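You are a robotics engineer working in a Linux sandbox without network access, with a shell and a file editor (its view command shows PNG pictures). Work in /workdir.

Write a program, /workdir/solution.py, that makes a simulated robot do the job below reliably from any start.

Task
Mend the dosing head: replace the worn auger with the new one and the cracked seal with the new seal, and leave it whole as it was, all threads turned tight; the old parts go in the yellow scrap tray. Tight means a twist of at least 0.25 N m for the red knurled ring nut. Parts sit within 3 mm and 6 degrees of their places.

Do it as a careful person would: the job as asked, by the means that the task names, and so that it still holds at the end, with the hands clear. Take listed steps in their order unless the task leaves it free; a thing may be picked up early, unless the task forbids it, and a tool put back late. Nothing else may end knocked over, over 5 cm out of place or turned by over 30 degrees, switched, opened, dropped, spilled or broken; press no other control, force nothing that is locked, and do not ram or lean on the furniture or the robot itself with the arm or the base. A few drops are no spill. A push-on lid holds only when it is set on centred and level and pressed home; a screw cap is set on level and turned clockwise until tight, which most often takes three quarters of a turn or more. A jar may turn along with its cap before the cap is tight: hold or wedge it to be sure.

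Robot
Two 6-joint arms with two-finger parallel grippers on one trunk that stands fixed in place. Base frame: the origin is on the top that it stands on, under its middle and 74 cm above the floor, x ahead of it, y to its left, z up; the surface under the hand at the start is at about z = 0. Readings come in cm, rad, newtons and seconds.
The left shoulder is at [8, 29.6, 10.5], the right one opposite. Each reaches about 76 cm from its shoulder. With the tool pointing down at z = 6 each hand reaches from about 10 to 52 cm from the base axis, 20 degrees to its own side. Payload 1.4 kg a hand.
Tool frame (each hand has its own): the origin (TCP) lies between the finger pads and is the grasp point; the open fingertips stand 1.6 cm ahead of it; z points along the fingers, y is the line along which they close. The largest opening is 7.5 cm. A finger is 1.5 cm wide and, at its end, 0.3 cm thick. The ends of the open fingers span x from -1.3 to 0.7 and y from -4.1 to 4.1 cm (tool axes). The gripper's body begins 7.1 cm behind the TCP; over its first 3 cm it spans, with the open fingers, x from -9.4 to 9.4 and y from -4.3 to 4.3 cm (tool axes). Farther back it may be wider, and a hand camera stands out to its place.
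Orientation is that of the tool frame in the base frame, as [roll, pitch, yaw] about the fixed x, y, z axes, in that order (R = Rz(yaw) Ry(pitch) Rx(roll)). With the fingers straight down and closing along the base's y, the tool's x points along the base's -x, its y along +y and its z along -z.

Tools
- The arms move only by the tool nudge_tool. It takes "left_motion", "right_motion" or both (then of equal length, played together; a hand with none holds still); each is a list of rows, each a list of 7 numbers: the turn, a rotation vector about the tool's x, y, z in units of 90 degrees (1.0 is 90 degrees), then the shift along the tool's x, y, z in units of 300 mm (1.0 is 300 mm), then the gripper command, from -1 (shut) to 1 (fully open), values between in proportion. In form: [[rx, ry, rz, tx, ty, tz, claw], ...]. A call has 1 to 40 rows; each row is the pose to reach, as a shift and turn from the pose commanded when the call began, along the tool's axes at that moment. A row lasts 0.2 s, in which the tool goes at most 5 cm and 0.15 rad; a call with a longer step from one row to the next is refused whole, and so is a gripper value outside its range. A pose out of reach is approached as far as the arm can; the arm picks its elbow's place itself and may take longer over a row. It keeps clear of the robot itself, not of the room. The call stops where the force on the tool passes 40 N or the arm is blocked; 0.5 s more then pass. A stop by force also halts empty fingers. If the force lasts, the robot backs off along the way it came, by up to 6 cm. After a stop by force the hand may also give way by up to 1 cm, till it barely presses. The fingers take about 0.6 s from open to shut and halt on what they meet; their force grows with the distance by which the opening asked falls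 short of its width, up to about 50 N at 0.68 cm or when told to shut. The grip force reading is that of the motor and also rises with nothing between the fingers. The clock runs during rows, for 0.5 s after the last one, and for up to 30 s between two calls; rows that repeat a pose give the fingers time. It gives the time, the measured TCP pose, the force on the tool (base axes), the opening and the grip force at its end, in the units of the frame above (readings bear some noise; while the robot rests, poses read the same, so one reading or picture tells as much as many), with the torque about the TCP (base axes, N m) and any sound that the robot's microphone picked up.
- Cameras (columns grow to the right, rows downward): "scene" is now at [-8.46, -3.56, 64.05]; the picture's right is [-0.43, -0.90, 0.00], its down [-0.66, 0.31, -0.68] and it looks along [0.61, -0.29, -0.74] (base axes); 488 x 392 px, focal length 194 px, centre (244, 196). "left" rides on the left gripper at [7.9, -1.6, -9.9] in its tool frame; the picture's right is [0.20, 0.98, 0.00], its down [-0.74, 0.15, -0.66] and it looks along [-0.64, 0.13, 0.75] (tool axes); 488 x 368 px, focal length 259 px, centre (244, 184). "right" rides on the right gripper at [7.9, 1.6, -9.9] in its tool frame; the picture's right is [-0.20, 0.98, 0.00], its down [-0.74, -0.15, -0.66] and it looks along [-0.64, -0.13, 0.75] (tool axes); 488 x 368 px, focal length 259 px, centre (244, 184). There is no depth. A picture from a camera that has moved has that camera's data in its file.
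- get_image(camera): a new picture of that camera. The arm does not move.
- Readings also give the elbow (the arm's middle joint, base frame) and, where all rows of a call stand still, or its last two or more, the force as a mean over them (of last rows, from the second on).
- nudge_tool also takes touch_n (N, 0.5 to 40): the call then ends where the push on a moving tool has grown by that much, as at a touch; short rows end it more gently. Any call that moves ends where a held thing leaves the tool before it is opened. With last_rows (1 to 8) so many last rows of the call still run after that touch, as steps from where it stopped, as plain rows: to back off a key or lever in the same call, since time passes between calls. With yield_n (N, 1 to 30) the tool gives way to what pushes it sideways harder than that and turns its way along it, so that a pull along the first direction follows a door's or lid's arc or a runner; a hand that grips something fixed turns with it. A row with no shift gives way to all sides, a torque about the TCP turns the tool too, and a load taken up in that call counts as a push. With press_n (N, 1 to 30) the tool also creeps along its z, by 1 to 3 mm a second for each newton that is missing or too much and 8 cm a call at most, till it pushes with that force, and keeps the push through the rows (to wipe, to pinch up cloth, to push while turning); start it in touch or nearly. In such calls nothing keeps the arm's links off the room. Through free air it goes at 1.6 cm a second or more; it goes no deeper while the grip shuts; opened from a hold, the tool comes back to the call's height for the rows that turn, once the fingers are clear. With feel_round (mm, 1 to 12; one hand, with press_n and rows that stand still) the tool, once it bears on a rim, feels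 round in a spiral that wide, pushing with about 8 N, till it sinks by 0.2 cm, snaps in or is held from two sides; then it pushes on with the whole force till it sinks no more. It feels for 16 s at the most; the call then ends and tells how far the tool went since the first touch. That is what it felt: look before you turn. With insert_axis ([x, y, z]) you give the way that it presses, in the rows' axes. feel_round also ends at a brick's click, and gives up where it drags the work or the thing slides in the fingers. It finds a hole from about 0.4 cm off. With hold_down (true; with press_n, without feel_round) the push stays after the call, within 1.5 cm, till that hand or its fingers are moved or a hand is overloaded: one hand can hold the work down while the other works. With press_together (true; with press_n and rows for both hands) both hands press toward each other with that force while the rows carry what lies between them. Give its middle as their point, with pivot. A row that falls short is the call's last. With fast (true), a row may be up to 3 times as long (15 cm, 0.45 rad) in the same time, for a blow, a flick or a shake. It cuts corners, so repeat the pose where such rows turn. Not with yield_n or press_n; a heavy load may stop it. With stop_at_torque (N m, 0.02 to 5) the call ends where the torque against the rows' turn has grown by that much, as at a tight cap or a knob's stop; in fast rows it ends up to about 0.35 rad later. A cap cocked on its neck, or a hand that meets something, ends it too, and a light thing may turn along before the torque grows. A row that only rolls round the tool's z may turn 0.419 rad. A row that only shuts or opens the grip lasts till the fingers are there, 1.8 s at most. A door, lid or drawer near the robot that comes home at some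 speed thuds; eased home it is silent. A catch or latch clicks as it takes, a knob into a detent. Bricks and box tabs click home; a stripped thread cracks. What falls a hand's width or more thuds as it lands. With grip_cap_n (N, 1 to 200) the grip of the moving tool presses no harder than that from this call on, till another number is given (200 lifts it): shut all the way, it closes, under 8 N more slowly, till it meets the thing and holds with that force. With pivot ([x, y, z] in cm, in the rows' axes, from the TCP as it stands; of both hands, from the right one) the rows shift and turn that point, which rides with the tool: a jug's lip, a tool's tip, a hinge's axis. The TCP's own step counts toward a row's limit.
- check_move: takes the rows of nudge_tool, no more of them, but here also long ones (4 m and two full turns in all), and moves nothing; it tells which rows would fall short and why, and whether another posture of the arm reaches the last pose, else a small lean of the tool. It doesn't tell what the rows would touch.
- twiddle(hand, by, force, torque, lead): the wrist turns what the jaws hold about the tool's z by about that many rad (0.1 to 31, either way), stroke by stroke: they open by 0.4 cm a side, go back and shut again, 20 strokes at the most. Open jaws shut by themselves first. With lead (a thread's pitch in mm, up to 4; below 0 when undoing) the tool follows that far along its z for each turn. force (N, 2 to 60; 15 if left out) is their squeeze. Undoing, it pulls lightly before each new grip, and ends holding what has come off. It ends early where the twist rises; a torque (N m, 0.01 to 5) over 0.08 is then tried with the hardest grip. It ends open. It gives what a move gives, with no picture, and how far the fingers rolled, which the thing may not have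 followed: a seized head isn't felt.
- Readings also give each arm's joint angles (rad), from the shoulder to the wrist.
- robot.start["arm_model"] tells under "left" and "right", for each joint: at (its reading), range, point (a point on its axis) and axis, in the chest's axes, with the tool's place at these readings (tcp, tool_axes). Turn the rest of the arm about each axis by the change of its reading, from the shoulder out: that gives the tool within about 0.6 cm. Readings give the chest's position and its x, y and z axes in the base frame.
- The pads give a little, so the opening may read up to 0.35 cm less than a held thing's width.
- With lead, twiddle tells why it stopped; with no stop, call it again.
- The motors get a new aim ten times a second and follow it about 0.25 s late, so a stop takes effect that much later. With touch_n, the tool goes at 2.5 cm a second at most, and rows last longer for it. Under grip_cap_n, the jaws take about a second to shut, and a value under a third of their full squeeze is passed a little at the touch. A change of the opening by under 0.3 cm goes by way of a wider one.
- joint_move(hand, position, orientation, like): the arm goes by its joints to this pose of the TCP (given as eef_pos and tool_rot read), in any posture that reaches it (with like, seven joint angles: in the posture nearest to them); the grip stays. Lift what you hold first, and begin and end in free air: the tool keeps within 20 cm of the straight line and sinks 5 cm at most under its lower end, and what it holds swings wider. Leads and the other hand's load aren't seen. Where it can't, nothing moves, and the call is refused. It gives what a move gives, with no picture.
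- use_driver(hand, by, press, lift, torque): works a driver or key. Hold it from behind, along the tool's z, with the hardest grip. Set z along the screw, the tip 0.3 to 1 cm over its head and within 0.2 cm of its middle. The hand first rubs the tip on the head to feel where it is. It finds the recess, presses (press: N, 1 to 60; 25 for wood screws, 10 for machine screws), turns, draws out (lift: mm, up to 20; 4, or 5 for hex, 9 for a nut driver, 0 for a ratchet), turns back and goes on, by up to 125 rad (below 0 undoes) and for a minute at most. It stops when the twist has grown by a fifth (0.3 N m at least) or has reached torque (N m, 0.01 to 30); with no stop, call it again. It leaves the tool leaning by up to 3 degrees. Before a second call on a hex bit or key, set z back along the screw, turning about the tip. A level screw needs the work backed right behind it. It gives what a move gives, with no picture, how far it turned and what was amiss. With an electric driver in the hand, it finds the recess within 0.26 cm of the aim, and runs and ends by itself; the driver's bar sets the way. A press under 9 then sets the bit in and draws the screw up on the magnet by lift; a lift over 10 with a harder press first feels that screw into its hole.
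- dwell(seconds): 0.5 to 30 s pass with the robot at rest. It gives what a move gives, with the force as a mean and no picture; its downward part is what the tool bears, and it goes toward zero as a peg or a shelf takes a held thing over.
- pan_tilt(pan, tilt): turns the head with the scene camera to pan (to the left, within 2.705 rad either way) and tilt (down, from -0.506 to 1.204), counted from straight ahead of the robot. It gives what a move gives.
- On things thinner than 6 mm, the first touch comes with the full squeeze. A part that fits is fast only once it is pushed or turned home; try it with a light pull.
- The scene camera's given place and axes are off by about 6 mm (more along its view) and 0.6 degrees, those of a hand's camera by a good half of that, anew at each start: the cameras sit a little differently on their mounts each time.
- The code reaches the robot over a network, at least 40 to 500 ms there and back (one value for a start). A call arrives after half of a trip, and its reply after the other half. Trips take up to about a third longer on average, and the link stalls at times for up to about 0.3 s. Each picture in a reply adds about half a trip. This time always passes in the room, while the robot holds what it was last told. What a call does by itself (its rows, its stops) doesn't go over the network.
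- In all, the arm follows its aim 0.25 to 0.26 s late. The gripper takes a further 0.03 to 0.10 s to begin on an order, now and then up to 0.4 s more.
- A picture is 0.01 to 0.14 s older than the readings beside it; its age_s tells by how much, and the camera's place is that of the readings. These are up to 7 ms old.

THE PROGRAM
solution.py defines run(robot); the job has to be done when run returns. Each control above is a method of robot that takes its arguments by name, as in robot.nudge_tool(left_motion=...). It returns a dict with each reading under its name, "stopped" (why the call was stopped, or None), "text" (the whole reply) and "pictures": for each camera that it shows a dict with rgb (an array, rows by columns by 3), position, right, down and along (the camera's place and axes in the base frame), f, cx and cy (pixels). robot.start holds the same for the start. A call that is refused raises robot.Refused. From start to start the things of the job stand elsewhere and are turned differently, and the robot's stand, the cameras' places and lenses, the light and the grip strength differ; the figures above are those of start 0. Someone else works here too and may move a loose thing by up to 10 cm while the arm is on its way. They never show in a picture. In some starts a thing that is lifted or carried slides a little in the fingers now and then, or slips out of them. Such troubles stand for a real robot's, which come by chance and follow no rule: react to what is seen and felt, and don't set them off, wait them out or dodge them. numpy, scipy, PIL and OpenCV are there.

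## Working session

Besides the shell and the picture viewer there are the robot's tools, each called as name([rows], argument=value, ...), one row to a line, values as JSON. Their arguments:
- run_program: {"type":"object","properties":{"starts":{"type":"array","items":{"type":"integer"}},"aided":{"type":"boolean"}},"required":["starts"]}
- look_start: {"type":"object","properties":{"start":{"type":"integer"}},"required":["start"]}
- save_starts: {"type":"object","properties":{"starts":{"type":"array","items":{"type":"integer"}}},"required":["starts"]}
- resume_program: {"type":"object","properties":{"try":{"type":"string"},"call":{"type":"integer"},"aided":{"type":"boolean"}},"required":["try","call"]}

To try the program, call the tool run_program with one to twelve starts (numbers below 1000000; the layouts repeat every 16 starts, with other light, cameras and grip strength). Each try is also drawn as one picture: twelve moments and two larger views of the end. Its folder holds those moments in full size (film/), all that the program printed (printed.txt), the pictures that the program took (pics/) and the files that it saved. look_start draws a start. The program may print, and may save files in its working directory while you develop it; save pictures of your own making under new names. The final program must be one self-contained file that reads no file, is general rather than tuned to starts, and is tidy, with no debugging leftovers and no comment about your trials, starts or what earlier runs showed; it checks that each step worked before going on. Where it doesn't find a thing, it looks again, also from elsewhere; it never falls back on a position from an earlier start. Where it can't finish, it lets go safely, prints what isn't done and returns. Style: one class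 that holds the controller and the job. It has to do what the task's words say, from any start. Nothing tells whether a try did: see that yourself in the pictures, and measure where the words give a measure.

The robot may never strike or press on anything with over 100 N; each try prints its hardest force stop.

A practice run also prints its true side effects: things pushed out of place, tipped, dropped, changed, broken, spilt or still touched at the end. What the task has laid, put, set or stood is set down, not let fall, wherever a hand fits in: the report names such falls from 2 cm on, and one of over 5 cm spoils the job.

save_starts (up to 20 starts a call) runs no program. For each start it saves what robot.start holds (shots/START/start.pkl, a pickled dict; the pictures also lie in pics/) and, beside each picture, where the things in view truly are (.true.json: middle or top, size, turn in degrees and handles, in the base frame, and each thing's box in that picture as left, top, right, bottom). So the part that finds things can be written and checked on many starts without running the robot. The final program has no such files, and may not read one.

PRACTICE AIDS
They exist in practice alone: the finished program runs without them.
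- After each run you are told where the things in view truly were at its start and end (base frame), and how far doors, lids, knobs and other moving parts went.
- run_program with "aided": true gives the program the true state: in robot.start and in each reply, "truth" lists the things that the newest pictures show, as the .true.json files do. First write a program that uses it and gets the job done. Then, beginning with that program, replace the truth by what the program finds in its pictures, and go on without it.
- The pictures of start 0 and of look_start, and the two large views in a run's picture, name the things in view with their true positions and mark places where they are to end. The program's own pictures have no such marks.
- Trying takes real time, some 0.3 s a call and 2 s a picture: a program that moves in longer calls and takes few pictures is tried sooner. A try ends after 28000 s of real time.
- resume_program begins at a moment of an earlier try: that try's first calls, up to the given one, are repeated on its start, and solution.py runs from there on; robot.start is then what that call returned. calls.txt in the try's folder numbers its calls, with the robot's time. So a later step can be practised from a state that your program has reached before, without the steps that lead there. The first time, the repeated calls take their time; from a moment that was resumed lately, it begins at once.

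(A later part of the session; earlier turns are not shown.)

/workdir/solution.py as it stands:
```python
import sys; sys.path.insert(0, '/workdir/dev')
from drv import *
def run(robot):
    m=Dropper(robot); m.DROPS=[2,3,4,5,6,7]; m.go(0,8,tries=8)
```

```bash
cd /workdir; sed -n 930,1250p dev/job.py
```

```text
        return self.head @ frame(Z * part.seat)

    # ------------------------------------------------------------ picking and placing

    def must(self, done, what):
        if not done:
            raise Setback(f"{what} ({self.reply['stopped'] or 'the hand fell short'})")

    def rise(self, height, step=1.5):
        goal = self.raised(self.pose, self.pose[2, 3] + height, 0)
        return goal is not None and self.line(self.forward(goal), step)

    def way_down(self, goal):
        return [moved(goal, Z * up) for up in (2, 1.2, 0.7, 0.35, 0.15)
                if goal[2, 3] + up < self.pose[2, 3]] + [goal]

    def descend(self, goal):
        self.must(self.through(self.way_down(goal), 1.0), "the hand met something on its way down")

    def touch_down(self, goal, slack):
        """Go down, at the end step by step, till the hand bears on something within slack of the goal."""
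        self.through(self.way_down(moved(goal, Z * 0.3)), free=False)
        aim, level = 0.3, (self.pose - goal)[2, 3]
        while level - aim < 0.45 and level > -1.2 and not self.reply["stopped"]:
            aim = min(aim, level) - 0.3
            self.through([moved(goal, Z * (aim + up)) for up in (0.15, 0)], free=False)
            level = (self.pose - goal)[2, 3]
        self.must(level < slack and not self.reply["stopped"], "the hand met something on its way down")

    def lowest(self, pose, gap):
        return min(put(pose, finger(side, gap))[:, 2].min() for side in (-1, 1))

    def close_on(self, part, grasp, above=3.0, touch=False):
        """Come down to the grasp, aimed anew by a last look, and take hold of the part.

        With touch the fingertips go down to what the part lies on, which tells how it is held.
        """
        self.travel(moved(grasp, Z * above))
        seen = self.sight(self.look(), part, part.pose, (0.4, 0.4, 0.3))
        if seen is None or norm(middle_of(part, seen) - middle_of(part, part.pose)) > 1.5:
            raise Setback(f"the {part.name} is no longer where it was")
        grasp, part.pose = moved(grasp, middle_of(part, seen) - middle_of(part, part.pose)), seen
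        if touch:
            self.settle(moved(grasp, Z * (above - 1)), Z * TIP, (0.25, 0.25, 0.6))
            self.touch_down(grasp, 1.0)
            seen = moved(seen, Z * (self.lowest(self.pose, self.gap) - put(seen, part.hull)[:, 2].min()))
        else:
            self.descend(grasp)
            self.settle(grasp, within=(0.3, 0.3, 0.15))
        hold = inverse(self.pose) @ seen
        self.grip(0)
        if abs(self.gap - part.width) > 0.2:
            raise Setback(f"the fingers did not get hold of the {part.name}")
        # The fingers draw the part into their middle plane.
        hold = moved(hold, turn=np.cross(hold[:3, 2], hold[:3, 2] * [1, 0, 1]))
        part.in_hand, self.held = moved(hold, -Y * hold[1, 3]), part
        self.posts.pop(part.name, None)

    def lift(self):
        self.must(self.rise(3), f"the {self.held.name} could not be lifted")
        self.check_hold(self.look())

    def check_fingers(self):
        """If the part has left the fingers, note where it may have fallen."""
        part = self.held
        if part is None or (self.gap > 0.3 and self.reply["right_finger_force"] > 5):
            return
        self.held, part.pose = None, self.pose @ part.in_hand
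        place = middle_of(part, part.pose) * [1, 1, 0]
        place += Z * self.fixed_height(place)
        if self.on_head(part):
            part.pose = self.seated(part)
        else:
            part.pose = lying(place + Z * AUGER_RADIUS, 0) if part.marks is AUGER else frame(place)
        raise Setback(f"the {part.name} has slipped out of the fingers")

    def draw_off(self, height):
        """Pull the held part straight up off the head; if it sticks, leave it there."""
        start = self.pose
        if not (self.line(moved(start, Z * 2), 0.4, within=1.3) and self.line(moved(start, Z * height), 1.2)):
            name = self.held.name
            self.line(start, 0.6)
            self.let_go()
            raise Setback(f"the {name} would not come off")

    def check_hold(self, view):
        """Note how the part sits in the fingers now. Returns whether the picture shows it there."""
        part = self.held
        start = self.pose @ part.in_hand
        if part.marks is AUGER:
            axes = np.c_[np.cross(self.pose[:3, 1], start[:3, 2]), self.pose[:3, 1], start[:3, 2]]
            score, pose = fit_auger(view, part.colour, start, freedoms((0.08, 0.08, 0.4), 0.02, axes)[:, :4])
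            seen = score > 0.35
        else:
            mask = view.masks[part.colour]
            best = fit(view, [([part.marks], mask, ~mask & view.open)], start,
                       freedoms((0.5, 0.03, 0.01), 0.003, self.pose[:3, :3]), (14, 8, 4, 2, 2))
            seen, pose = best.points > 20, best.pose
        if seen:
            part.in_hand = inverse(self.pose) @ pose
        return seen

    def upright_at(self, place, offset=0.0):
        """The tool pose that stands the held part upright at a place."""
        tool = inverse(self.held.in_hand)
        return frame(place, (self.heading(place) + offset - bearing(tool[:3, 1]) + np.pi / 2) * Z) @ tool

    def let_go(self, rise=3.0):
        part, self.held = self.held, None
        part.pose = self.pose @ part.in_hand
        self.grip(part.width + 1.4)
        self.rise(rise)

    def set_down(self, goal, above=3.0):
        self.travel(moved(goal, Z * above))
        self.touch_down(goal, 2.5)
        self.let_go()

    def foot(self):
        return put(self.pose, self.held.in_hand[:3, 3])

    def bear(self, poses, force=2.5):
        """Go through these poses while bearing down on the held part's foot."""
        self.must(self.through(poses, 3.0, free=False, push=(-force * Z, self.held.in_hand[:3, 3])),
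                  f"the {self.held.name} met something")

    def stir(self, middle, radius, offset, force):
        """Bear on the held part's foot and take it once round a small circle, turning the hand to that offset."""
        turns = np.linspace(self.offset(self.held.in_hand[:3, 3]), offset, 9)
        steps = np.vstack([radius * toward_all(np.arange(8) * np.pi / 4), np.zeros(3)])
        self.bear([self.upright_at(middle + step, turn) for step, turn in zip(steps, turns)], force)

    def land(self, place, offset):
        """Set the held part's foot on a place, from just over it."""
        if self.foot()[2] < place[2] + 0.2:
            self.line(self.upright_at(place + Z * 0.9, offset), 0.6)
        self.settle(self.upright_at(place + Z * 0.4, offset), self.held.in_hand[:3, 3], (0.1, 0.1, 0.25))
        self.through([self.upright_at(place + Z * up, offset) for up in (0.25, 0.1, -0.05, -0.15)], free=False)

    def seek(self, hole, steps, radius, sweep):
        """Try the held part's foot at these steps from a hole, till it sinks in. Returns whether it did.

        The steps are counted along the hand's heading and across it. At each, the foot is stirred
        within that radius while the hand sweeps through these offsets; where the foot gives, it is
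        rocked there with more force.
        """
        for place in put(frame(hole, (self.heading(hole) + sweep[0]) * Z), steps):
            self.land(place, sweep[0])
            for before, after in zip(sweep, sweep[1:]):
                level = self.foot()[2]
                self.stir(np.r_[(0.4 * place + 0.6 * self.foot())[:2], level - 0.1], radius, after, 2.5)
                while self.foot()[2] < min(level - 0.1, hole[2]):
                    level = self.foot()[2]
                    if level < hole[2] - 0.55:
                        return True
                    self.stir(self.foot() - Z * 0.1, 0.08, before, 5)
                    before, after = after, before
                if self.foot()[2] < hole[2] - 0.55:
                    return True
        self.rise(2)
        return False

    def push_home(self, height):
        """Slide the held part down till its foot bears at that height, and let it go."""
        for force in (3, 6, 9):
            foot, offset = self.foot(), self.offset(self.held.in_hand[:3, 3])
            levels = np.r_[np.arange(foot[2] - 0.2, height, -0.2), [height] * 3]
            self.bear([self.upright_at(np.r_[foot[:2], level], offset + 0.02 * (-1) ** index)
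                       for index, level in enumerate(levels)], force)
            if self.foot()[2] < height + 0.25:
                break
        if self.foot()[2] > height + 0.6:
            self.line(moved(self.pose, Z * 2.5), 0.5)
            return False
        self.let_go()
        return True

    def in_tray(self, part, view):
        """Whether a picture shows the part near its pose, with the tray's yellow all round it."""
        pose = self.sight(view, part, part.pose)
        floor = view.tray | view.masks["yellow"]
        return pose is not None and share_round(view, silhouette(view, [part.marks], pose), floor, 5) > 0.6

    def scrap(self, part):
        """Lay the held part in the scrap tray: the auger at its far end, the seal at its near end."""
        middle, length = self.find_tray()
        along = toward(length) * np.sign(toward(length) @ (middle - self.base))
        spot = middle + along * (3.5 if part.marks is AUGER else -2.2)
        across = self.heading(spot) + wrapped(length + np.pi / 2 - self.heading(spot), np.pi)
        for heading, lean in lattice((across, self.heading(spot)), (-20, -10) if part.marks is AUGER else [0]):
            goal = hand(spot, heading, lean * DEG)
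            hull = put(goal @ part.in_hand, part.hull)
            lowest = min(hull[:, 2].min(), self.lowest(goal, 0))
            shift = spot - (hull.min(0) + hull.max(0)) / 2
            goal = moved(goal, [*shift[:2], spot[2] - lowest])
            if self.posture(goal) is not None and self.posture(moved(goal, Z * 5)) is not None:
                break
        self.travel(moved(goal, Z * 5))
        view = self.look()
        round_it = project(view, spot + 3 * toward_all(np.arange(36) * 10 * DEG))[None]
        if sample(view.masks["table"], round_it).sum() > 2:
            raise Setback("the scrap tray is no longer where it was")
        self.touch_down(goal, 2.5)
        self.let_go(5)
        if not self.in_tray(part, self.look()):
            raise Setback(f"the {part.name} is not in the scrap tray")

    # ------------------------------------------------------------ the rings

    def pick_ring(self, ring):
        self.grip(ring.width + 1.6)
        self.locate(ring)
        place, choices, mounted = ring.pose[:3, 3], [], self.on_head(ring)
        for offset, lean in lattice(range(-90, 91, 15), (0, 10, 20, 30)):
            pose = hand(place, self.heading(place) + offset * DEG, lean * DEG) @ frame([-0.15, 0, -1.25])
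            pose = moved(pose, Z * (place[2] + 0.25 * mounted - self.lowest(pose, 0)))
            choices.append((abs(offset) / 100 + lean / 8, self.gap, [pose]))
        self.close_on(ring, self.roomiest(choices)[1], 2.5, touch=not mounted)
        self.lift()

    def park_ring(self, ring):
        spot = self.free_spots(11)[0]
        self.set_down(self.upright_at(spot))
        self.posts[ring.name] = spot, 2.5, RING_HEIGHT

    def mount_ring(self, ring):
        """Set the held ring on the spigot, and look whether it sits there."""
        if ring.in_hand[2, 2] > -np.cos(14 * DEG):
            self.park_ring(ring)
            self.pick_ring(ring)
        self.travel(self.upright_at(self.head[:3, 3] + Z * (SOCKET_TOP + 2.5)))
        view = self.look()
        if self.check_hold(view):
            head = self.sight_plate(view)
            hole = put(head, Z * SOCKET_TOP)
            self.descend(self.upright_at(hole + Z * 0.4))
            if self.seek(hole, RING_STEPS, 0.08, (0, 0)) and self.push_home(head[2, 3] + ring.seat):
                seat = moved(head, Z * ring.seat)
                seen = self.sight(self.look(), ring, seat, (0.3, 0.3, 0.2), 0.005)
                if seen is None or norm((seen - seat)[:3, 3]) > 0.6:
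                    raise Setback(f"the {ring.name} is not seated")
                ring.pose = self.seated(ring)
                return
        self.park_ring(ring)
        raise Setback(f"the {ring.name} would not go over the spigot")

    # ------------------------------------------------------------ the augers

    def auger_grip(self, pose, along=AUGER_GRIP, lean=-30, turn=0, tilt=0):
        """A grip on a lying auger, with the fingertips on the ground; by default one to stand it up."""
        place = put(pose, Z * along)
        tool = hand(place, bearing(pose[:3, 2]) + turn * DEG) @ frame(turn=tilt * DEG * X)
        tool = tool @ frame(turn=-lean * DEG * Y)
        depth = self.lowest(tool, 3.2) - (place[2] - AUGER_RADIUS)
        return tool @ frame(Z * depth / -tool[2, 2])

    def pick_auger(self, auger):
        if self.on_head(auger) and (self.setbacks % 2 == 0 or self.stands(auger)):
            return self.pull_auger(auger)
        self.grip(4.2)
        self.locate(auger)
        choices = [((4.2 - gap) / 2, gap, [self.auger_grip(auger.pose)]) for gap in (4.2, 3.7, 3.2)]
        for along, lean, turn, tilt in lattice((2.1, 3, 3.9, 4.8, 5.7), range(-30, 41, 10), (0, 180),
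                                               (-16, -8, 0, 8, 16)):
            cost = 1.5 + abs(along - 3.6) / 4 + abs(lean) / 50 + abs(tilt) / 5
            choices.append((cost, 3.2, [self.auger_grip(auger.pose, along, lean, turn, tilt)]))
        gap, grasp = self.roomiest(choices)
        self.grip(gap)
        self.close_on(auger, grasp, 3.2, touch=True)
        self.lift()

    def lay_auger(self, auger):
        """Lay the held auger where there is room for a grip that can stand it up."""
        tool, choices = inverse(auger.in_hand), []
        for rank, spot in enumerate(self.free_spots(12)[:60]):
            for offset in range(-120, 121, 30):
                pose = lying(spot + Z * AUGER_RADIUS, self.heading(spot) + offset * DEG)
                choices.append((rank / 60, 4.2, [pose @ tool, self.auger_grip(pose)]))
        self.set_down(self.roomiest(choices)[1])

    def pull_auger(self, auger):
        """Draw the auger out of its socket."""
        self.grip(4.5)
        auger.pose = self.seated(auger)
        place = auger.pose[:3, 3]
        grasp = hand(place + Z * 6.1, self.heading(place), 50 * DEG)
        self.travel(moved(grasp, Z * 4))
        self.descend(grasp)
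        self.settle(grasp, within=(0.25, 0.25, 0.5))
        self.grip(0)
        if abs(self.gap - auger.width) > 0.25:
            raise Setback(f"the fingers did not get hold of the {auger.name}")
        auger.in_hand, self.held = inverse(self.pose) @ auger.pose, auger
        self.draw_off(3)
        self.posts["head"] = place, 2.4, SOCKET_TOP

    def seat_auger(self, auger):
        """Stand the held auger in the square socket."""
        if abs(auger.in_hand[2, 2] + 0.5) > 0.1 or auger.in_hand[0, 3] < 3.2:
            self.lay_auger(auger)
            self.pick_auger(auger)
        hole, sweep = put(self.head, Z * SOCKET_TOP), AUGER_SWEEP * DEG * (-1) ** self.setbacks
        self.travel(self.upright_at(hole + Z * 3, sweep[0]))
        self.descend(self.upright_at(hole + Z * 0.6, sweep[0]))
        head = self.sight_stack(self.look())
        if not (self.seek(put(head, Z * SOCKET_TOP), AUGER_STEPS, 0.25, sweep)
                and self.push_home(head[2, 3] + auger.seat)):
            self.lay_auger(auger)
            raise Setback(f"the {auger.name} would not go into the socket")
        self.posts["head"] = self.head[:3, 3], 2.4, AUGER_FOOT + AUGER_LENGTH
        if not self.stands(auger):
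            raise Setback(f"the {auger.name} does not stand in the socket")

    def stands(self, auger):
        """Look whether the auger stands on the head."""
        view = self.look_at(self.head[:3, 3] + Z * 11.5)
        return fit_auger(view, auger.colour, self.seated(auger), freedoms((0.2, 0.2, 0.4))[:, :3])[0] > 0.12

    # ------------------------------------------------------------ the nut and the tube

    def beside_nut(self):
```

```bash
cd /workdir; sed -n 1246,1460p dev/job.py; cat dev/driver.py; diff dev/driver.py solution.py
```

```text
        return fit_auger(view, auger.colour, self.seated(auger), freedoms((0.2, 0.2, 0.4))[:, :3])[0] > 0.12

    # ------------------------------------------------------------ the nut and the tube

    def beside_nut(self):
        heading = self.heading(self.head[:3, 3])
        return hand(self.head[:3, 3] - 7.5 * toward(heading) + Z * 11.5, heading)

    def nut_rise(self):
        """Look from beside the nut how far it stands above its height when tight."""
        view = self.look()
        head, mask = self.fit_plate(view), view.masks["reddish"] & view.open
        seen = fit(view, [([NUT + Z * NUT_FOOT], mask, ~mask & view.open)], head,
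                   freedoms((0.02, 0.02, 0.6), 0.002), (12, 6, 3, 2, 2))
        return (seen.pose - head)[2, 3] if seen.points > 20 else np.inf

    def straddle(self):
        """Bring the open fingers round the nut, from beside it and past the tube. Returns the place to grip."""
        heading = self.heading(self.head[:3, 3])
        self.line(hand(self.head[:3, 3] + Z * 11.5, heading))
        place = put(self.sight_plate(self.look()), Z * (NUT_FOOT + 3.6))
        self.descend(hand(place, heading))
        return place

    def upright(self, place):
        """The pose with the fingers straight down at a place, and the hand turned as it is."""
        return hand(place, bearing(self.pose[:3, 1]) - np.pi / 2)

    def grip_nut(self, place, offset, force):
        """Centre the open fingers, so that they don't drag the nut, turn to that offset and grip."""
        self.grip(FULL_GAP)
        self.play([self.near(self.upright(place), self.joints)])
        self.roll(self.offset() - offset)
        self.grip(0, force)
        if abs(self.gap - NUT_WIDTH) > 0.4:
            self.grip(FULL_GAP)
            raise Setback("the fingers did not get hold of the ring nut")

    def leave_nut(self, place):
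        self.grip(FULL_GAP)
        self.line(self.upright(place + Z * 3.5), 1.5)
        self.roll(self.offset())
        self.line(self.beside_nut())

    def nut_gives(self):
        """Pull lightly on the nut, and keep the pull. Returns whether the nut comes up."""
        level = self.pose[2, 3]
        self.line(moved(self.pose, Z), free=False)
        return self.pose[2, 3] > level + 0.5

    def unscrew(self):
        """Undo the nut till it comes up off its thread, and leave it resting there."""
        self.grip(FULL_GAP)
        self.travel(self.beside_nut())
        place = self.straddle()
        for _ in range(STROKES):
            self.grip_nut(place, -STROKE / 2, 30)
            level = self.pose[2, 3]
            free = self.nut_gives()
            if not free:
                self.must(self.roll(-STROKE), "the ring nut did not turn")
                free = self.pose[2, 3] > level + 0.5 and self.nut_gives()
            if free:
                self.line(moved(self.pose, Z * (level + 0.3 - self.pose[2, 3])), 0.4, free=False)
                return self.leave_nut(place)
        self.leave_nut(place)
        raise Setback("the ring nut did not come loose")

    def tighten(self, place):
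        """Turn the nut on in small steps with the hardest grip. Returns whether it bears the twist for tight."""
        self.grip_nut(place, 0, 200)
        for _ in range(20):
            self.roll(0.02)
            if self.reply["right_torque"][2] > TIGHT:
                return True
        return False

    def screw_down(self):
        """Run the nut down with a light grip that may slip, tighten it, and look whether it is down."""
        place = self.straddle()
        for _ in range(STROKES):
            self.grip_nut(place, STROKE / 2, 10)
            tight = not self.roll(STROKE, 0.16, stop_at_torque=0.15) and self.tighten(place)
            if tight:
                break
        self.leave_nut(place)
        if not tight or self.nut_rise() > 0.25:
            raise Setback("the ring nut did not come down tight")

    def pick_tube(self, tube):
        """Take the tube, with the nut hanging from its flange."""
        mounted = self.on_head(tube)
        if mounted:
            tube.pose = self.seated(tube)
            self.unscrew()
        self.grip(tube.width + 2.4)
        if not mounted:
            self.locate(tube)
        place, drop = tube.pose[:3, 3], (NUT_HANG - NUT_RISE) * mounted
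        self.close_on(tube, hand(place + Z * (drop + 5.9), self.heading(place), 30 * DEG), 4)
        tube.in_hand = tube.in_hand @ frame(Z * (drop - NUT_HANG))
        self.draw_off(9.8 if mounted else 5.5)
        self.posts["head"] = self.head[:3, 3], 2.4, AUGER_FOOT + AUGER_LENGTH
        self.check_hold(self.look())

    def park_tube(self, tube):
        """Stand the tube where it is not in the way of the hand at the head."""
        behind = self.head[:3, 3] - 10 * toward(self.heading(self.head[:3, 3]))
        spot = min(self.free_spots(15), key=lambda spot: norm(spot - behind) < 13)
        goal = self.upright_at(spot)
        self.travel(moved(goal, Z * 2))
        self.line(moved(goal, Z * (1 - NUT_HANG)), 0.6)
        self.touch_down(moved(goal, -Z * NUT_HANG), 1.5)
        self.let_go(5)
        tube.pose = frame(spot)
        self.posts[tube.name] = spot, 3.0, TUBE_LENGTH

    def mount_tube(self, tube):
        """Lower the held tube over the auger till it stands on the brass ring, and screw the nut down."""
        goal = self.upright_at(put(self.head, Z * (TUBE_FOOT - NUT_HANG)))
        above = moved(goal, Z * (AUGER_FOOT + AUGER_LENGTH + 0.4 - TUBE_FOOT))
        self.travel(moved(above, Z * NUT_HANG))
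        self.descend(above)
        self.settle(above, put(tube.in_hand, Z * NUT_HANG))
        self.line(moved(goal, -0.5 * Z), 0.4, free=False, touch_n=9)
        if (self.pose - goal)[2, 3] > 0.9:
            self.line(above, 1.2)
            self.park_tube(tube)
            raise Setback("the tube would not go down over the auger")
        self.posts["head"] = self.head[:3, 3], 3.2, TUBE_FOOT + TUBE_LENGTH
        self.let_go(4)
        self.grip(FULL_GAP)
        self.travel(self.beside_nut())
        if self.nut_rise() > NUT_RISE + 0.4:
            raise Setback("the ring nut does not sit on its thread")
        self.screw_down()

    # ------------------------------------------------------------ the job

    def survey(self):
        self.find_head()
        self.calibrate()
        for part in (self.tube, self.worn, self.brass, self.cracked):
            part.pose = self.seated(part)

    def carry(self, part, pick, place):
        """Pick a part, unless it is in the fingers already, and place it."""
        if self.held is not part:
            pick(part)
        place(part)

    def discard(self, part, pick):
        """Carry an old part to the scrap tray, unless a try before has left it there."""
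        if self.held is part or self.on_head(part) or not self.in_tray(part, self.locate(part)):
            self.carry(part, pick, self.scrap)

    def withdraw(self):
        """Put down what is still in the fingers, and take the hand away."""
        part = self.held
        if part is self.tube:
            self.park_tube(part)
        elif part is not None:
            (self.lay_auger if part.marks is AUGER else self.park_ring)(part)
        self.stand_off()

    def attempt(self, name, step, *details):
        """Try a step till it works; after a setback the hand first gets into free air.

        A picture that holds nothing to fit ends in a ValueError or an IndexError.
        """
        for self.setbacks in range(TRIES):
            try:
                if self.setbacks:
                    if self.held is None:
                        self.grip(self.gap + 1.4)
                    self.rise(3)
                step(*details)
                return True
            except (Setback, self.robot.Refused, ValueError, IndexError) as trouble:
                print(f"Trying to {name}: {trouble}")
        return False

    def steps(self):
        return [
            ("find the dosing head", self.survey),
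            ("take off the ring nut and the tube", self.carry, self.tube, self.pick_tube, self.park_tube),
            ("scrap the worn auger", self.discard, self.worn, self.pick_auger),
            ("take off the brass ring", self.carry, self.brass, self.pick_ring, self.park_ring),
            ("scrap the cracked seal", self.discard, self.cracked, self.pick_ring),
            ("fit the new seal", self.carry, self.seal, self.pick_ring, self.mount_ring),
            ("put the brass ring back", self.carry, self.brass, self.pick_ring, self.mount_ring),
            ("fit the new auger", self.carry, self.auger, self.pick_auger, self.seat_auger),
            ("put the tube back and turn the ring nut tight", self.carry, self.tube, self.pick_tube, self.mount_tube),
        ]

    def mend(self):
        steps = self.steps()
        while steps and self.attempt(*steps[0]):
            del steps[0]
        if not self.attempt("take the hand clear", self.withdraw):
            steps.append(["take the hand clear"])
        print("Not done: " + "; ".join(step[0] for step in steps) if steps else "The dosing head is mended.")


def run(robot):
    Mender(robot).mend()
import sys; sys.path.insert(0, '/workdir/dev')
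from drv import *
def run(robot):
    m=D(robot); m.PEEK=False; m.go(tries=8)
4c4
<     m=D(robot); m.PEEK=False; m.go(tries=8)
---
>     m=Dropper(robot); m.DROPS=[2,3,4,5,6,7]; m.go(0,8,tries=8)
```

```bash
cd /workdir; cat dev/drv.py; for s in 57 59 61 63; do echo ==== $s; grep -n -E "INJECTED|Trying|found|SETBACK|setback" runs/042_start$s/dev.txt | cut -c1-220 | head -60; cat runs/042_start$s/printed.txt | cut -c1-200| head -40; done
```

```text
import sys, traceback
from dv import *
import job
class D(Dev):
    TRACE=('sight_plate','sight_stack','roomiest','nut_rise','stands','in_tray')
    PEEK=False
    def grip(s,gap,force=200):
        super().grip(gap,force)
        if gap==0 and force==200: s.where('grip')
    def roll(s,angle,*a,**k):
        o=s.offset(); r=super().roll(angle,*a,**k)
        if abs(angle)==0.02: s.say('fine %.3f'%(o-s.offset()),s.reply['right_torque'])
        if not r: s.say('roll %.2f of %.2f'%(o-s.offset(),angle),'z %.2f'%s.pose[2,3],'T',s.reply['right_torque'],s.gap,(s.reply['stopped'] or '')[:90])
        return r
    def bear(s,poses,*a):
        super().bear(poses,*a); h=s.head[:3,3]
        s.say('bear',*a,s.foot()-h,'off %.0f'%(s.offset(s.held.in_hand[:3,3])/DEG),'F',s.force)
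    def land(s,*a):
        super().land(*a); s.say('land',s.foot()-s.head[:3,3])
        if s.PEEK: s.look(); s.true(s.held.name[:6])
    def check_hold(s,v):
        a=s.held.in_hand; r=super().check_hold(v); s.say('hold',r,fmt(a),'->',fmt(s.held.in_hand)); return r
    def touch_down(s,goal,slack):
        n=s.robot.n
        try: super().touch_down(goal,slack)
        finally: s.say('touch',s.robot.n-n,(s.pose-goal)[:3,3],'F',s.force,'T',s.reply['right_torque'])
    def let_go(s,*a):
        s.where('let go',s.held.name); super().let_go(*a)
    def relink(m):
        for p in (m.worn,m.auger): p.marks=p.hull=AUGER
        return m
    def attempt(s,name,step,*details):
        def f(*d):
            try: step(*d)
            except Exception as e:
                s.say('SETBACK',type(e).__name__,e,[f.name for f in traceback.extract_tb(sys.exc_info()[2])][2:]); raise
        r=super().attempt(name,f,*details); s.stage=getattr(s,'stage',0)+1
        if s.stage==1: s.say('head',fmt(s.head))
        if r: s.save(str(s.stage))
        return r
    def steps(s): return super().steps()[s.first:s.last]
    def go(s,first=0,last=99,tries=5):
        job.TRIES=tries; s.first,s.last,s.stage=first,last,first
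        try: s.mend()
        except Exception:
            t=traceback.format_exc(); s.say(t[-900:]); print(t[-300:]); s.look()
class Dropper(D):
    """Test harness: loses the held part once in mid-travel, in the steps listed."""
    DROPS=()
    def travel(s,goal):
        s.armed=s.held is not None and s.stage in s.DROPS
        try: super().travel(goal)
        finally: s.armed=False
    def track(s,way,*a,**k):
        if getattr(s,'armed',False):
            s.armed=False; s.DROPS=[d for d in s.DROPS if d!=s.stage]
            f=np.random.default_rng(int(abs(s.head[0,3])*1e4)+s.stage).uniform(*s.SHARE)
            super().track(way[:max(1,int(len(way)*f))],*a,**k); s.where('INJECTED DROP',s.held.name)
            o=min(1,2*(s.held.width+1.2)/FULL_GAP-1)
            s.note(s.robot.nudge_tool(right_motion=[[0]*6+[o]]*4+[[0]*6+[-1]]*4)); s.check_fingers()
        return super().track(way,*a,**k)
    SHARE=(0.2,0.8)
    def locate(s,part):
        s.say('locate',part.name,None if part.pose is None else middle_of(part,part.pose))
        try: v=super().locate(part)
        finally: s.true(part.name[:9])
        s.say('found',middle_of(part,part.pose)); return v
==== 57
10:107 179s INJECTED DROP worn auger <21.82 -3.33 13.57|z 0.03 0.14 -0.99|x@-139> F [-1.6 -2.2 -2. ] T [-0.01, -0.02, 0.02] gap 1.77
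11:108 182s SETBACK Setback the worn auger has slipped out of the fingers ['carry', 'scrap', 'travel', 'travel', 'track', 'check_fingers']
14:134 237s SETBACK Setback the worn auger was not found ['locate', 'locate']
17:162 296s SETBACK Setback the worn auger was not found ['locate', 'locate']
20:188 351s SETBACK Setback the worn auger was not found ['locate', 'locate']
23:214 410s SETBACK Setback the worn auger was not found ['locate', 'locate']
26:242 468s SETBACK Setback the worn auger was not found ['locate', 'locate']
29:268 525s SETBACK Setback the worn auger was not found ['locate', 'locate']
32:294 584s SETBACK Setback the worn auger was not found ['locate', 'locate']
Trying to scrap the worn auger: the worn auger has slipped out of the fingers
Trying to scrap the worn auger: the worn auger was not found
Trying to scrap the worn auger: the worn auger was not found
Trying to scrap the worn auger: the worn auger was not found
Trying to scrap the worn auger: the worn auger was not found
Trying to scrap the worn auger: the worn auger was not found
Trying to scrap the worn auger: the worn auger was not found
Trying to scrap the worn auger: the worn auger was not found
Not done: scrap the worn auger; take off the brass ring; scrap the cracked seal; fit the new seal; put the brass ring back; fit the new auger
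==== 59
10:98 166s INJECTED DROP worn auger <21.79 -1.56 15.59|z 0.03 0.15 -0.99|x@-138> F [-2.  -3.3 -2.2] T [0.03, -0.02, 0.03] gap 1.8
11:99 169s SETBACK Setback the worn auger has slipped out of the fingers ['carry', 'scrap', 'travel', 'travel', 'track', 'check_fingers']
14:116 210s found [12.7  -3.42  0.92]
18:119 217s found [ 32.51 -20.29   6.6 ]
21:125 227s SETBACK Setback the brass ring has slipped out of the fingers ['pick_ring', 'lift', 'rise', 'line', 'through', 'track', 'track', 'play', 'play', 'check_fingers']
24:132 236s found [ 32.62 -20.11   6.66]
28:139 248s INJECTED DROP brass ring <26.62 -43.53 10.50|z -0.01 -0.00 -1.00|x@149> F [ 1.8 -0.7  0.6] T [-0.02, 0.02, 0.02] gap 4.12
29:140 251s SETBACK Setback the brass ring has slipped out of the fingers ['park_ring', 'set_down', 'travel', 'travel', 'track', 'check_fingers']
31:145 258s found [ 26.56 -43.88   0.4 ]
41:166 294s found [ 32.52 -20.22   5.91]
45:174 305s INJECTED DROP cracked seal <22.33 -4.51 11.95|z 0.02 0.02 -1.00|x@-135> F [-0.9 -1.2  0.2] T [-0.01, 0.03, 0.02] gap 4.01
46:175 308s SETBACK Setback the cracked seal has slipped out of the fingers ['carry', 'scrap', 'travel', 'travel', 'track', 'check_fingers']
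49:179 314s found [22.26 -3.92  0.81]
54:182 320s found [ 45.71 -17.23   0.73]
59:195 339s INJECTED DROP new seal <36.67 -18.97 9.97|z -0.03 -0.01 -1.00|x@-160> F [3.1 0.9 1.2] T [0.02, 0.04, -0.01] gap 4.14
60:196 342s SETBACK Setback the new seal has slipped out of the fingers ['mount_ring', 'travel', 'travel', 'track', 'check_fingers']
63:203 351s found [ 42.28 -18.85   0.51]
86:252 443s SETBACK Setback the new seal would not go over the spigot ['mount_ring']
89:257 450s found [34.36 -4.88  1.09]
102:283 492s found [ 24.21 -45.1    0.5 ]
107:297 515s SETBACK Setback the brass ring has slipped out of the fingers ['mount_ring', 'travel', 'travel', 'track', 'track', 'play', 'play', 'check_fingers']
109:304 526s found [ 27.38 -41.57   0.61]
117:322 562s SETBACK Setback the brass ring would not go over the spigot ['mount_ring']
119:327 570s found [ 24.43 -44.85   0.76]
134:353 614s found [ 53.98 -37.29   1.1 ]
140:366 638s INJECTED DROP new auger <27.58 -46.65 7.44|z 0.15 0.08 -0.99|x@-156> F [ 2.1 -1.1  0.7] T [-0.03, 0.03, -0.05] gap 1.82
141:367 640s SETBACK Setback the new auger has slipped out of the fingers ['seat_auger', 'lay_auger', 'set_down', 'travel', 'travel', 'track', 'check_fingers']
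144:372 647s found [ 27.6  -46.59   1.14]
Trying to scrap the worn auger: the worn auger has slipped out of the fingers
Trying to take off the brass ring: the brass ring has slipped out of the fingers
Trying to take off the brass ring: the brass ring has slipped out of the fingers
Trying to scrap the cracked seal: the cracked seal has slipped out of the fingers
Trying to fit the new seal: the new seal has slipped out of the fingers
Trying to fit the new seal: the new seal would not go over the spigot
Trying to put the brass ring back: the brass ring has slipped out of the fingers
Trying to put the brass ring back: the brass ring would not go over the spigot
Trying to fit the new auger: the new auger has slipped out of the fingers
The dosing head is mended.
==== 61
10:106 188s INJECTED DROP worn auger <24.25 -4.40 14.34|z 0.10 0.18 -0.98|x@-142> F [-1.4 -2.4 -2. ] T [0.01, -0.07, 0.0] gap 1.81
11:107 191s SETBACK Setback the worn auger has slipped out of the fingers ['carry', 'scrap', 'travel', 'travel', 'track', 'check_fingers']
14:126 235s found [ 18.97 -10.86   1.08]
18:129 242s found [ 32.74 -20.8    6.72]
22:137 257s INJECTED DROP brass ring <38.14 -45.49 6.72|z -0.02 -0.01 -1.00|x@155> F [0.2 0.4 0.6] T [0.05, 0.03, 0.01] gap 4.04
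23:138 260s SETBACK Setback the brass ring has slipped out of the fingers ['park_ring', 'set_down', 'travel', 'travel', 'track', 'check_fingers']
25:143 267s found [ 38.23 -45.54   0.94]
35:163 299s found [ 32.71 -20.72   6.  ]
39:171 311s INJECTED DROP cracked seal <20.89 -5.69 11.63|z 0.01 -0.00 -1.00|x@-136> F [0.7 0.8 0.9] T [-0.01, 0.03, 0.0] gap 4.02
40:172 314s SETBACK Setback the cracked seal has slipped out of the fingers ['carry', 'scrap', 'travel', 'travel', 'track', 'check_fingers']
43:176 320s found [21.04 -5.06  0.79]
48:179 329s found [ 31.44 -38.44   0.52]
53:191 348s INJECTED DROP new seal <33.78 -28.60 10.10|z 0.00 -0.00 -1.00|x@176> F [-2.8  0.4 -1. ] T [0.05, -0.06, 0.02] gap 4.01
54:192 351s SETBACK Setback the new seal has slipped out of the fingers ['mount_ring', 'travel', 'travel', 'track', 'check_fingers']
57:199 360s found [ 35.58 -33.44   0.54]
71:227 407s found [ 38.01 -45.18   0.79]
76:240 428s INJECTED DROP brass ring <35.28 -23.65 10.66|z -0.02 -0.00 -1.00|x@-168> F [ 2.7  1.5 -1. ] T [0.01, -0.03, -0.01] gap 4.13
77:241 431s SETBACK Setback the brass ring has slipped out of the fingers ['mount_ring', 'travel', 'travel', 'track', 'check_fingers']
79:248 441s found [ 38.8 -27.1   0.5]
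81:250 447s SETBACK Setback the brass ring is no longer where it was ['pick_ring', 'close_on']
83:280 504s SETBACK Setback the brass ring was not found ['pick_ring', 'locate', 'locate']
85:285 512s found [ 38.79 -27.25   0.43]
87:287 516s SETBACK Setback the brass ring is no longer where it was ['pick_ring', 'close_on']
89:292 526s found [ 38.68 -26.91   0.61]
91:294 531s SETBACK Setback the brass ring is no longer where it was ['pick_ring', 'close_on']
93:299 538s found [ 38.67 -27.19   0.28]
95:301 542s SETBACK Setback the brass ring is no longer where it was ['pick_ring', 'close_on']
97:306 550s found [ 38.67 -27.12   0.4 ]
99:308 555s SETBACK Setback the brass ring is no longer where it was ['pick_ring', 'close_on']
101:313 565s found [ 38.69 -26.84   0.44]
118:346 627s found [ 44.07 -37.76   1.28]
124:359 654s INJECTED DROP new auger <34.81 -38.11 7.83|z -0.01 0.01 -1.00|x@147> F [ 3.4 -1.5  0.2] T [0.02, 0.01, -0.02] gap 1.79
125:360 656s SETBACK Setback the new auger has slipped out of the fingers ['seat_auger', 'lay_auger', 'set_down', 'travel', 'travel', 'track', 'check_fingers']
128:365 664s found [ 34.49 -37.69   1.1 ]
138:387 706s found [ 32.46 -37.5    1.08]
Trying to scrap the worn auger: the worn auger has slipped out of the fingers
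Trying to take off the brass ring: the brass ring has slipped out of the fingers
Trying to scrap the cracked seal: the cracked seal has slipped out of the fingers
Trying to fit the new seal: the new seal has slipped out of the fingers
Trying to put the brass ring back: the brass ring has slipped out of the fingers
Trying to put the brass ring back: the brass ring is no longer where it was
Trying to put the brass ring back: the brass ring was not found
Trying to put the brass ring back: the brass ring is no longer where it was
Trying to put the brass ring back: the brass ring is no longer where it was
Trying to put the brass ring back: the brass ring is no longer where it was
Trying to put the brass ring back: the brass ring is no longer where it was
Trying to fit the new auger: the new auger has slipped out of the fingers
The dosing head is mended.
==== 63
10:98 173s INJECTED DROP worn auger <28.65 -10.52 15.06|z 0.36 0.32 -0.88|x@-150> F [-1.7 -2.  -2.1] T [-0.02, -0.06, 0.03] gap 1.78
11:99 176s SETBACK Setback the worn auger has slipped out of the fingers ['carry', 'scrap', 'travel', 'travel', 'track', 'check_fingers']
14:105 185s found [32.81 -8.45  0.84]
18:108 189s found [32.6  -8.45  1.33]
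28:132 229s found [ 33.19 -20.8    6.61]
32:140 243s INJECTED DROP brass ring <24.24 -46.08 10.45|z -0.02 -0.00 -1.00|x@139> F [ 1.4 -1.9  1.3] T [-0.01, 0.09, -0.02] gap 4.02
33:141 246s SETBACK Setback the brass ring has slipped out of the fingers ['park_ring', 'set_down', 'travel', 'travel', 'track', 'check_fingers']
35:146 254s found [ 24.26 -46.32   0.65]
45:168 291s found [ 33.15 -20.64   5.87]
49:178 305s INJECTED DROP cracked seal <26.26 -10.67 11.67|z 0.00 -0.00 -1.00|x@-145> F [2.2 1.4 0.5] T [-0.01, 0.02, 0.06] gap 4.01
50:179 308s SETBACK Setback the cracked seal has slipped out of the fingers ['carry', 'scrap', 'travel', 'travel', 'track', 'check_fingers']
53:183 314s found [ 27.39 -11.37   0.53]
57:186 317s found [ 27.45 -11.62   0.53]
68:211 364s found [ 53.81 -41.11   0.76]
73:224 387s INJECTED DROP new seal <36.71 -6.09 7.51|z 0.24 0.20 -0.95|x@-142> F [3.1 3.4 0.5] T [-0.03, 0.07, 0.0] gap 4.05
74:225 390s SETBACK Setback the new seal has slipped out of the fingers ['mount_ring', 'park_ring', 'set_down', 'travel', 'travel', 'track', 'check_fingers']
77:230 397s found [34.43 -8.68  0.99]
90:257 441s found [ 24.52 -45.23   0.62]
95:270 461s INJECTED DROP brass ring <24.26 -44.94 10.54|z -0.03 0.01 -1.00|x@140> F [-0.7  0.  -2.5] T [-0.01, 0.03, -0.01] gap 4.13
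96:271 464s SETBACK Setback the brass ring has slipped out of the fingers ['mount_ring', 'travel', 'travel', 'track', 'check_fingers']
98:276 471s found [ 24.34 -45.2    0.63]
113:304 520s found [ 39.85 -34.27   0.97]
119:319 550s INJECTED DROP new auger <31.82 -42.97 7.96|z -0.00 0.01 -1.00|x@52> F [ 1.6 -0.6  0.1] T [0.0, 0.03, 0.03] gap 1.81
120:320 552s SETBACK Setback the new auger has slipped out of the fingers ['seat_auger', 'lay_auger', 'set_down', 'travel', 'travel', 'track', 'check_fingers']
123:325 564s found [ 31.83 -43.19   1.04]
Trying to scrap the worn auger: the worn auger has slipped out of the fingers
Trying to take off the brass ring: the brass ring has slipped out of the fingers
Trying to scrap the cracked seal: the cracked seal has slipped out of the fingers
Trying to fit the new seal: the new seal has slipped out of the fingers
Trying to put the brass ring back: the brass ring has slipped out of the fingers
Trying to fit the new auger: the new auger has slipped out of the fingers
The dosing head is mended.
```

```bash
cd /workdir; sed -n 16,135p runs/042_start59/dev.txt | cut -c1-210
```

```text
116 210s SAVED 3
117 212s locate brass ring [ 32.68 -20.06   6.4 ]
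119 217s found [ 32.51 -20.29   6.6 ]
119 217s roomiest -> (5.65, <32.65 -20.24 8.05|z 0.00 0.00 -1.00|x@-160>)
124 225s grip <32.66 -20.02 8.25|z -0.00 -0.00 -1.00|x@-160> F [ 0.39 -0.29  2.61] T [0.05, -0.01, 0.01] gap 4.01
125 227s SETBACK Setback the brass ring has slipped out of the fingers ['pick_ring', 'lift', 'rise', 'line', 'through', 'track', 'track', 'play', 'play', 'check_fingers']
127 229s STOP [ 32.56 -20.18  11.02] [ 0.3   0.16 -0.09] stopped in row 1 (right hand): the held thing left the tool; the commanded pose is now the measured one
130 233s locate brass ring [ 32.68 -20.06   6.4 ]
132 236s found [ 32.62 -20.11   6.66]
132 236s roomiest -> (5.62, <32.74 -20.02 8.11|z 0.00 0.00 -1.00|x@-145>)
136 242s grip <32.73 -20.16 8.17|z -0.00 0.00 -1.00|x@-145> F [-0.41  0.8   2.73] T [-0.09, -0.03, -0.02] gap 4.12
138 244s hold True <0.21 0.00 1.78|z 0.01 0.00 -1.00|x@-100> -> <0.11 0.01 1.78|z 0.01 0.00 -1.00|x@-100>
139 248s INJECTED DROP brass ring <26.62 -43.53 10.50|z -0.01 -0.00 -1.00|x@149> F [ 1.8 -0.7  0.6] T [-0.02, 0.02, 0.02] gap 4.12
140 251s SETBACK Setback the brass ring has slipped out of the fingers ['park_ring', 'set_down', 'travel', 'travel', 'track', 'check_fingers']
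143 255s locate brass ring [ 26.5  -43.47   0.4 ]
145 258s found [ 26.56 -43.88   0.4 ]
145 258s roomiest -> (5.69, <26.49 -43.85 1.70|z 0.16 -0.06 -0.98|x@161>)
152 270s touch 4 [ 0.16 -0.07 -0.08] F [ 0.7 -0.8  7.3] T [-0.11, 0.14, -0.04]
154 272s grip <26.62 -43.76 2.02|z 0.17 -0.06 -0.98|x@161> F [-0.59  0.2   2.99] T [0.08, 0.01, -0.04] gap 4.02
156 274s hold True <0.39 0.00 1.64|z -0.16 0.00 -0.99|x@161> -> <0.33 -0.00 1.64|z -0.16 0.00 -0.99|x@161>
160 283s touch 3 [-0.23  0.1   0.35] F [-0.5 -0.1 12. ] T [-0.2, -0.01, 0.01]
160 283s let go brass ring <24.30 -44.94 2.02|z 0.12 -0.10 -0.99|x@141> F [-0.5 -0.1 12. ] T [-0.2, -0.01, 0.01] gap 4.02
163 288s SAVED 4
164 289s locate cracked seal [ 32.68 -20.06   5.6 ]
166 294s     T cracked seal [33.6, -20.2, 5.6] -43.0 0
166 294s found [ 32.52 -20.22   5.91]
166 294s roomiest -> (5.64, <32.66 -20.16 7.36|z 0.00 0.00 -1.00|x@-160>)
170 300s grip <32.70 -19.89 7.38|z -0.00 0.00 -1.00|x@-160> F [ 0.05 -0.75  3.09] T [-0.05, -0.06, -0.01] gap 4.01
172 302s hold True <0.20 0.00 1.78|z 0.02 -0.00 -1.00|x@-115> -> <0.12 -0.00 1.77|z 0.02 -0.00 -1.00|x@-115>
174 305s INJECTED DROP cracked seal <22.33 -4.51 11.95|z 0.02 0.02 -1.00|x@-135> F [-0.9 -1.2  0.2] T [-0.01, 0.03, 0.02] gap 4.01
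175 308s SETBACK Setback the cracked seal has slipped out of the fingers ['carry', 'scrap', 'travel', 'travel', 'track', 'check_fingers']
177 310s locate cracked seal [22.29 -4.52  0.4 ]
179 314s     T cracked seal [23.2, -4.5, 0.8] -18.0 0
179 314s found [22.26 -3.92  0.81]
179 314s in_tray cracked seal -> True
179 314s SAVED 5
180 315s locate new seal None
182 320s     T new seal [46.7, -17.3, 0.4] -174.0 0
182 320s found [ 45.71 -17.23   0.73]
182 320s roomiest -> (5.58, <45.86 -17.18 1.93|z 0.00 0.00 -1.00|x@-162>)
190 333s touch 4 [-0.21  0.09 -0.18] F [ 4.4 -0.5 10.1] T [0.24, 0.15, -0.03]
192 336s grip <45.44 -17.00 1.96|z -0.00 0.00 -1.00|x@-162> F [2.48 0.65 6.21] T [0.11, 0.1, -0.03] gap 4.14
194 337s hold True <-0.02 0.00 1.55|z 0.02 0.00 -1.00|x@-162> -> <-0.24 -0.00 1.55|z 0.03 0.00 -1.00|x@-162>
195 339s INJECTED DROP new seal <36.67 -18.97 9.97|z -0.03 -0.01 -1.00|x@-160> F [3.1 0.9 1.2] T [0.02, 0.04, -0.01] gap 4.14
196 342s SETBACK Setback the new seal has slipped out of the fingers ['mount_ring', 'travel', 'travel', 'track', 'check_fingers']
199 346s locate new seal [ 36.79 -18.94   3.8 ]
203 351s     T new seal [43.0, -18.8, 0.9] 39.0 167
203 351s found [ 42.28 -18.85   0.51]
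203 351s roomiest -> (5.65, <42.40 -18.77 1.71|z 0.00 0.00 -1.00|x@-148>)
210 362s touch 4 [0.09 0.12 0.03] F [3.  0.  9.1] T [0.17, 0.23, -0.05]
212 365s grip <42.40 -18.33 1.92|z -0.00 0.01 -1.00|x@-148> F [-0.32 -1.13  4.33] T [0.07, 0.06, -0.07] gap 4.11
214 366s hold True <0.30 0.00 1.53|z -0.03 0.00 -1.00|x@-148> -> <0.04 -0.00 1.53|z -0.03 0.00 -1.00|x@-148>
216 370s hold True <0.04 -0.00 1.53|z -0.03 0.00 -1.00|x@-148> -> <0.04 -0.01 1.53|z -0.04 0.00 -1.00|x@-148>
216 370s sight_plate -> <32.60 -20.07 0.26|z 0.00 0.00 1.00|x@-44>
220 377s land [-0.    0.08  7.36]
221 380s bear 2.5 [0.05 0.11 7.35] off -0 F [-1.8 -1.5  1.5]
225 387s land [ 0.1  -0.03  7.41]
226 390s bear 2.5 [0.14 0.07 7.35] off 0 F [-2.6 -1.   1.4]
230 397s land [-0.25  0.13  7.43]
231 399s bear 2.5 [-0.22  0.16  7.37] off -0 F [-2.4 -1.   1.6]
236 408s land [-0.17 -0.3   7.46]
237 411s bear 2.5 [-0.16 -0.18  7.43] off 0 F [-1.9 -1.9  0.5]
240 416s land [0.26 0.15 7.59]
241 419s bear 2.5 [0.44 0.33 7.3 ] off -0 F [-1.6 -0.8 -0.7]
242 421s bear 5 [0.38 0.45 6.89] off 0 F [-2.5 -1.5 -0.3]
243 424s bear 3 [0.51 0.2  6.69] off -0 F [ 0.3  0.6 12.9]
244 427s bear 6 [0.34 0.26 6.27] off 1 F [ 0.   0.3 12. ]
245 429s bear 9 [0.31 0.29 6.13] off 2 F [ 1.7 -1.  18.9]
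249 438s touch 2 [-0.14  0.04  0.68] F [-0.1 -0.9  6.4] T [0.02, 0.13, 0.06]
249 438s let go new seal <34.83 -4.46 2.21|z 0.03 0.03 -1.00|x@-138> F [-0.1 -0.9  6.4] T [0.02, 0.13, 0.06] gap 4.11
252 443s SETBACK Setback the new seal would not go over the spigot ['mount_ring']
255 447s locate new seal [34.85 -4.46  1.08]
257 450s     T new seal [35.6, -5.1, 0.4] 48.0 180
257 450s found [34.36 -4.88  1.09]
257 450s roomiest -> (5.62, <34.51 -4.93 2.29|z 0.00 -0.00 -1.00|x@162>)
264 461s touch 4 [-0.14  0.01 -0.1 ] F [ 1.8 -1.8  7.1] T [0.21, -0.02, -0.03]
266 463s grip <34.60 -4.74 2.17|z 0.00 0.00 -1.00|x@161> F [ 0.59 -0.8   3.63] T [0.16, 0.02, 0.02] gap 4.07
268 465s hold True <0.02 0.00 1.57|z 0.01 -0.00 -1.00|x@152> -> <0.17 -0.01 1.57|z 0.01 0.00 -1.00|x@152>
270 468s hold True <0.17 -0.01 1.57|z 0.01 0.00 -1.00|x@152> -> <0.17 -0.01 1.57|z 0.01 0.00 -1.00|x@152>
270 468s sight_plate -> <32.56 -20.19 0.29|z 0.00 0.00 1.00|x@-44>
274 476s land [-0.1  -0.08  7.49]
275 479s bear 2.5 [ 0.03 -0.    6.93] off -0 F [-2.1 -1.5 -1.2]
276 482s bear 3 [ 0.01 -0.04  5.56] off -0 F [ 0.  -0.8  7.7]
276 482s let go new seal <32.88 -20.02 7.12|z -0.02 -0.00 -1.00|x@-160> F [ 0.  -0.8  7.7] T [0.06, -0.07, 0.06] gap 4.07
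280 486s SAVED 6
281 488s locate brass ring [ 24.25 -44.9    0.75]
283 492s found [ 24.21 -45.1    0.5 ]
283 492s roomiest -> (5.72, <24.21 -45.24 1.70|z 0.00 -0.00 -1.00|x@95>)
291 506s touch 4 [-0.07 -0.05 -0.12] F [ 1.7 -1.4  8.4] T [-0.05, 0.24, -0.02]
293 508s grip <23.91 -45.00 1.95|z -0.01 -0.00 -1.00|x@95> F [-0.05 -0.1   4.53] T [0.02, 0.0, -0.06] gap 4.12
295 510s hold True <0.18 0.00 1.56|z 0.01 0.00 -1.00|x@116> -> <0.08 -0.00 1.56|z 0.01 0.00 -1.00|x@116>
297 515s SETBACK Setback the brass ring has slipped out of the fingers ['mount_ring', 'travel', 'travel', 'track', 'track', 'play', 'play', 'check_fingers']
300 519s locate brass ring [ 30.5  -35.88   0.4 ]
304 526s found [ 27.38 -41.57   0.61]
304 526s roomiest -> (5.63, <27.43 -41.71 1.81|z 0.00 -0.00 -1.00|x@107>)
311 540s touch 4 [ 0.08  0.02 -0.06] F [ 0.9 -0.2  8.9] T [-0.07, 0.26, 0.04]
313 543s grip <27.29 -41.35 1.86|z -0.02 -0.00 -1.00|x@107> F [-0.6  -0.79  6.02] T [-0.02, -0.11, 0.03] gap 4.03
315 544s hold True <0.15 0.00 1.57|z 0.02 0.00 -1.00|x@107> -> <0.02 0.00 1.57|z 0.02 0.00 -1.00|x@107>
317 550s hold False <0.02 0.00 1.57|z 0.02 0.00 -1.00|x@107> -> <0.02 0.00 1.57|z 0.02 0.00 -1.00|x@107>
319 558s touch 1 [0.07 0.02 0.88] F [ 0.  -0.3  7.8] T [-0.13, 0.05, 0.05]
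319 558s let go brass ring <24.59 -45.01 2.45|z -0.02 0.01 -1.00|x@141> F [ 0.  -0.3  7.8] T [-0.13, 0.05, 0.05] gap 3.98
322 562s SETBACK Setback the brass ring would not go over the spigot ['mount_ring']
325 567s locate brass ring [ 24.55 -44.98   1.28]
327 570s found [ 24.43 -44.85   0.76]
327 570s roomiest -> (5.56, <24.57 -44.90 1.96|z 0.00 -0.00 -1.00|x@156>)
334 582s touch 4 [ 0.    0.02 -0.12] F [0.1 0.6 7.9] T [-0.16, 0.16, -0.03]
336 584s grip <24.60 -45.06 1.96|z -0.00 -0.00 -1.00|x@156> F [-0.33 -0.22  4.84] T [-0.1, 0.05, -0.02] gap 4.11
338 586s hold True <0.13 0.00 1.59|z 0.01 -0.00 -1.00|x@122> -> <0.04 -0.01 1.59|z 0.01 0.00 -1.00|x@122>
340 591s hold True <0.04 -0.01 1.59|z 0.01 0.00 -1.00|x@122> -> <0.02 -0.02 1.59|z 0.01 0.00 -1.00|x@122>
340 591s sight_plate -> <32.51 -20.11 0.23|z 0.00 0.00 1.00|x@-44>
343 597s land [-0.02 -0.03  7.49]
344 599s bear 2.5 [ 0.04 -0.    7.08] off 0 F [-3.3 -1.4 -1. ]
345 602s bear 5 [0.   0.08 6.46] off -0 F [-3.5 -2.9  0.2]
346 604s bear 3 [ 0.07 -0.12  6.42] off -1 F [ 1.8 -0.5  6.1]
346 604s let go brass ring <32.78 -20.14 8.01|z -0.01 -0.01 -1.00|x@-160> F [ 1.8 -0.5  6.1] T [0.16, -0.07, 0.06] gap 4.11
350 608s SAVED 7
351 610s locate new auger None
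353 614s     T new auger [54.6, -37.5, 1.0] -75.0 90
353 614s found [ 53.98 -37.29   1.1 ]
353 614s roomiest -> (3.20, <53.75 -37.34 1.86|z 0.17 0.04 -0.98|x@-168>)
```

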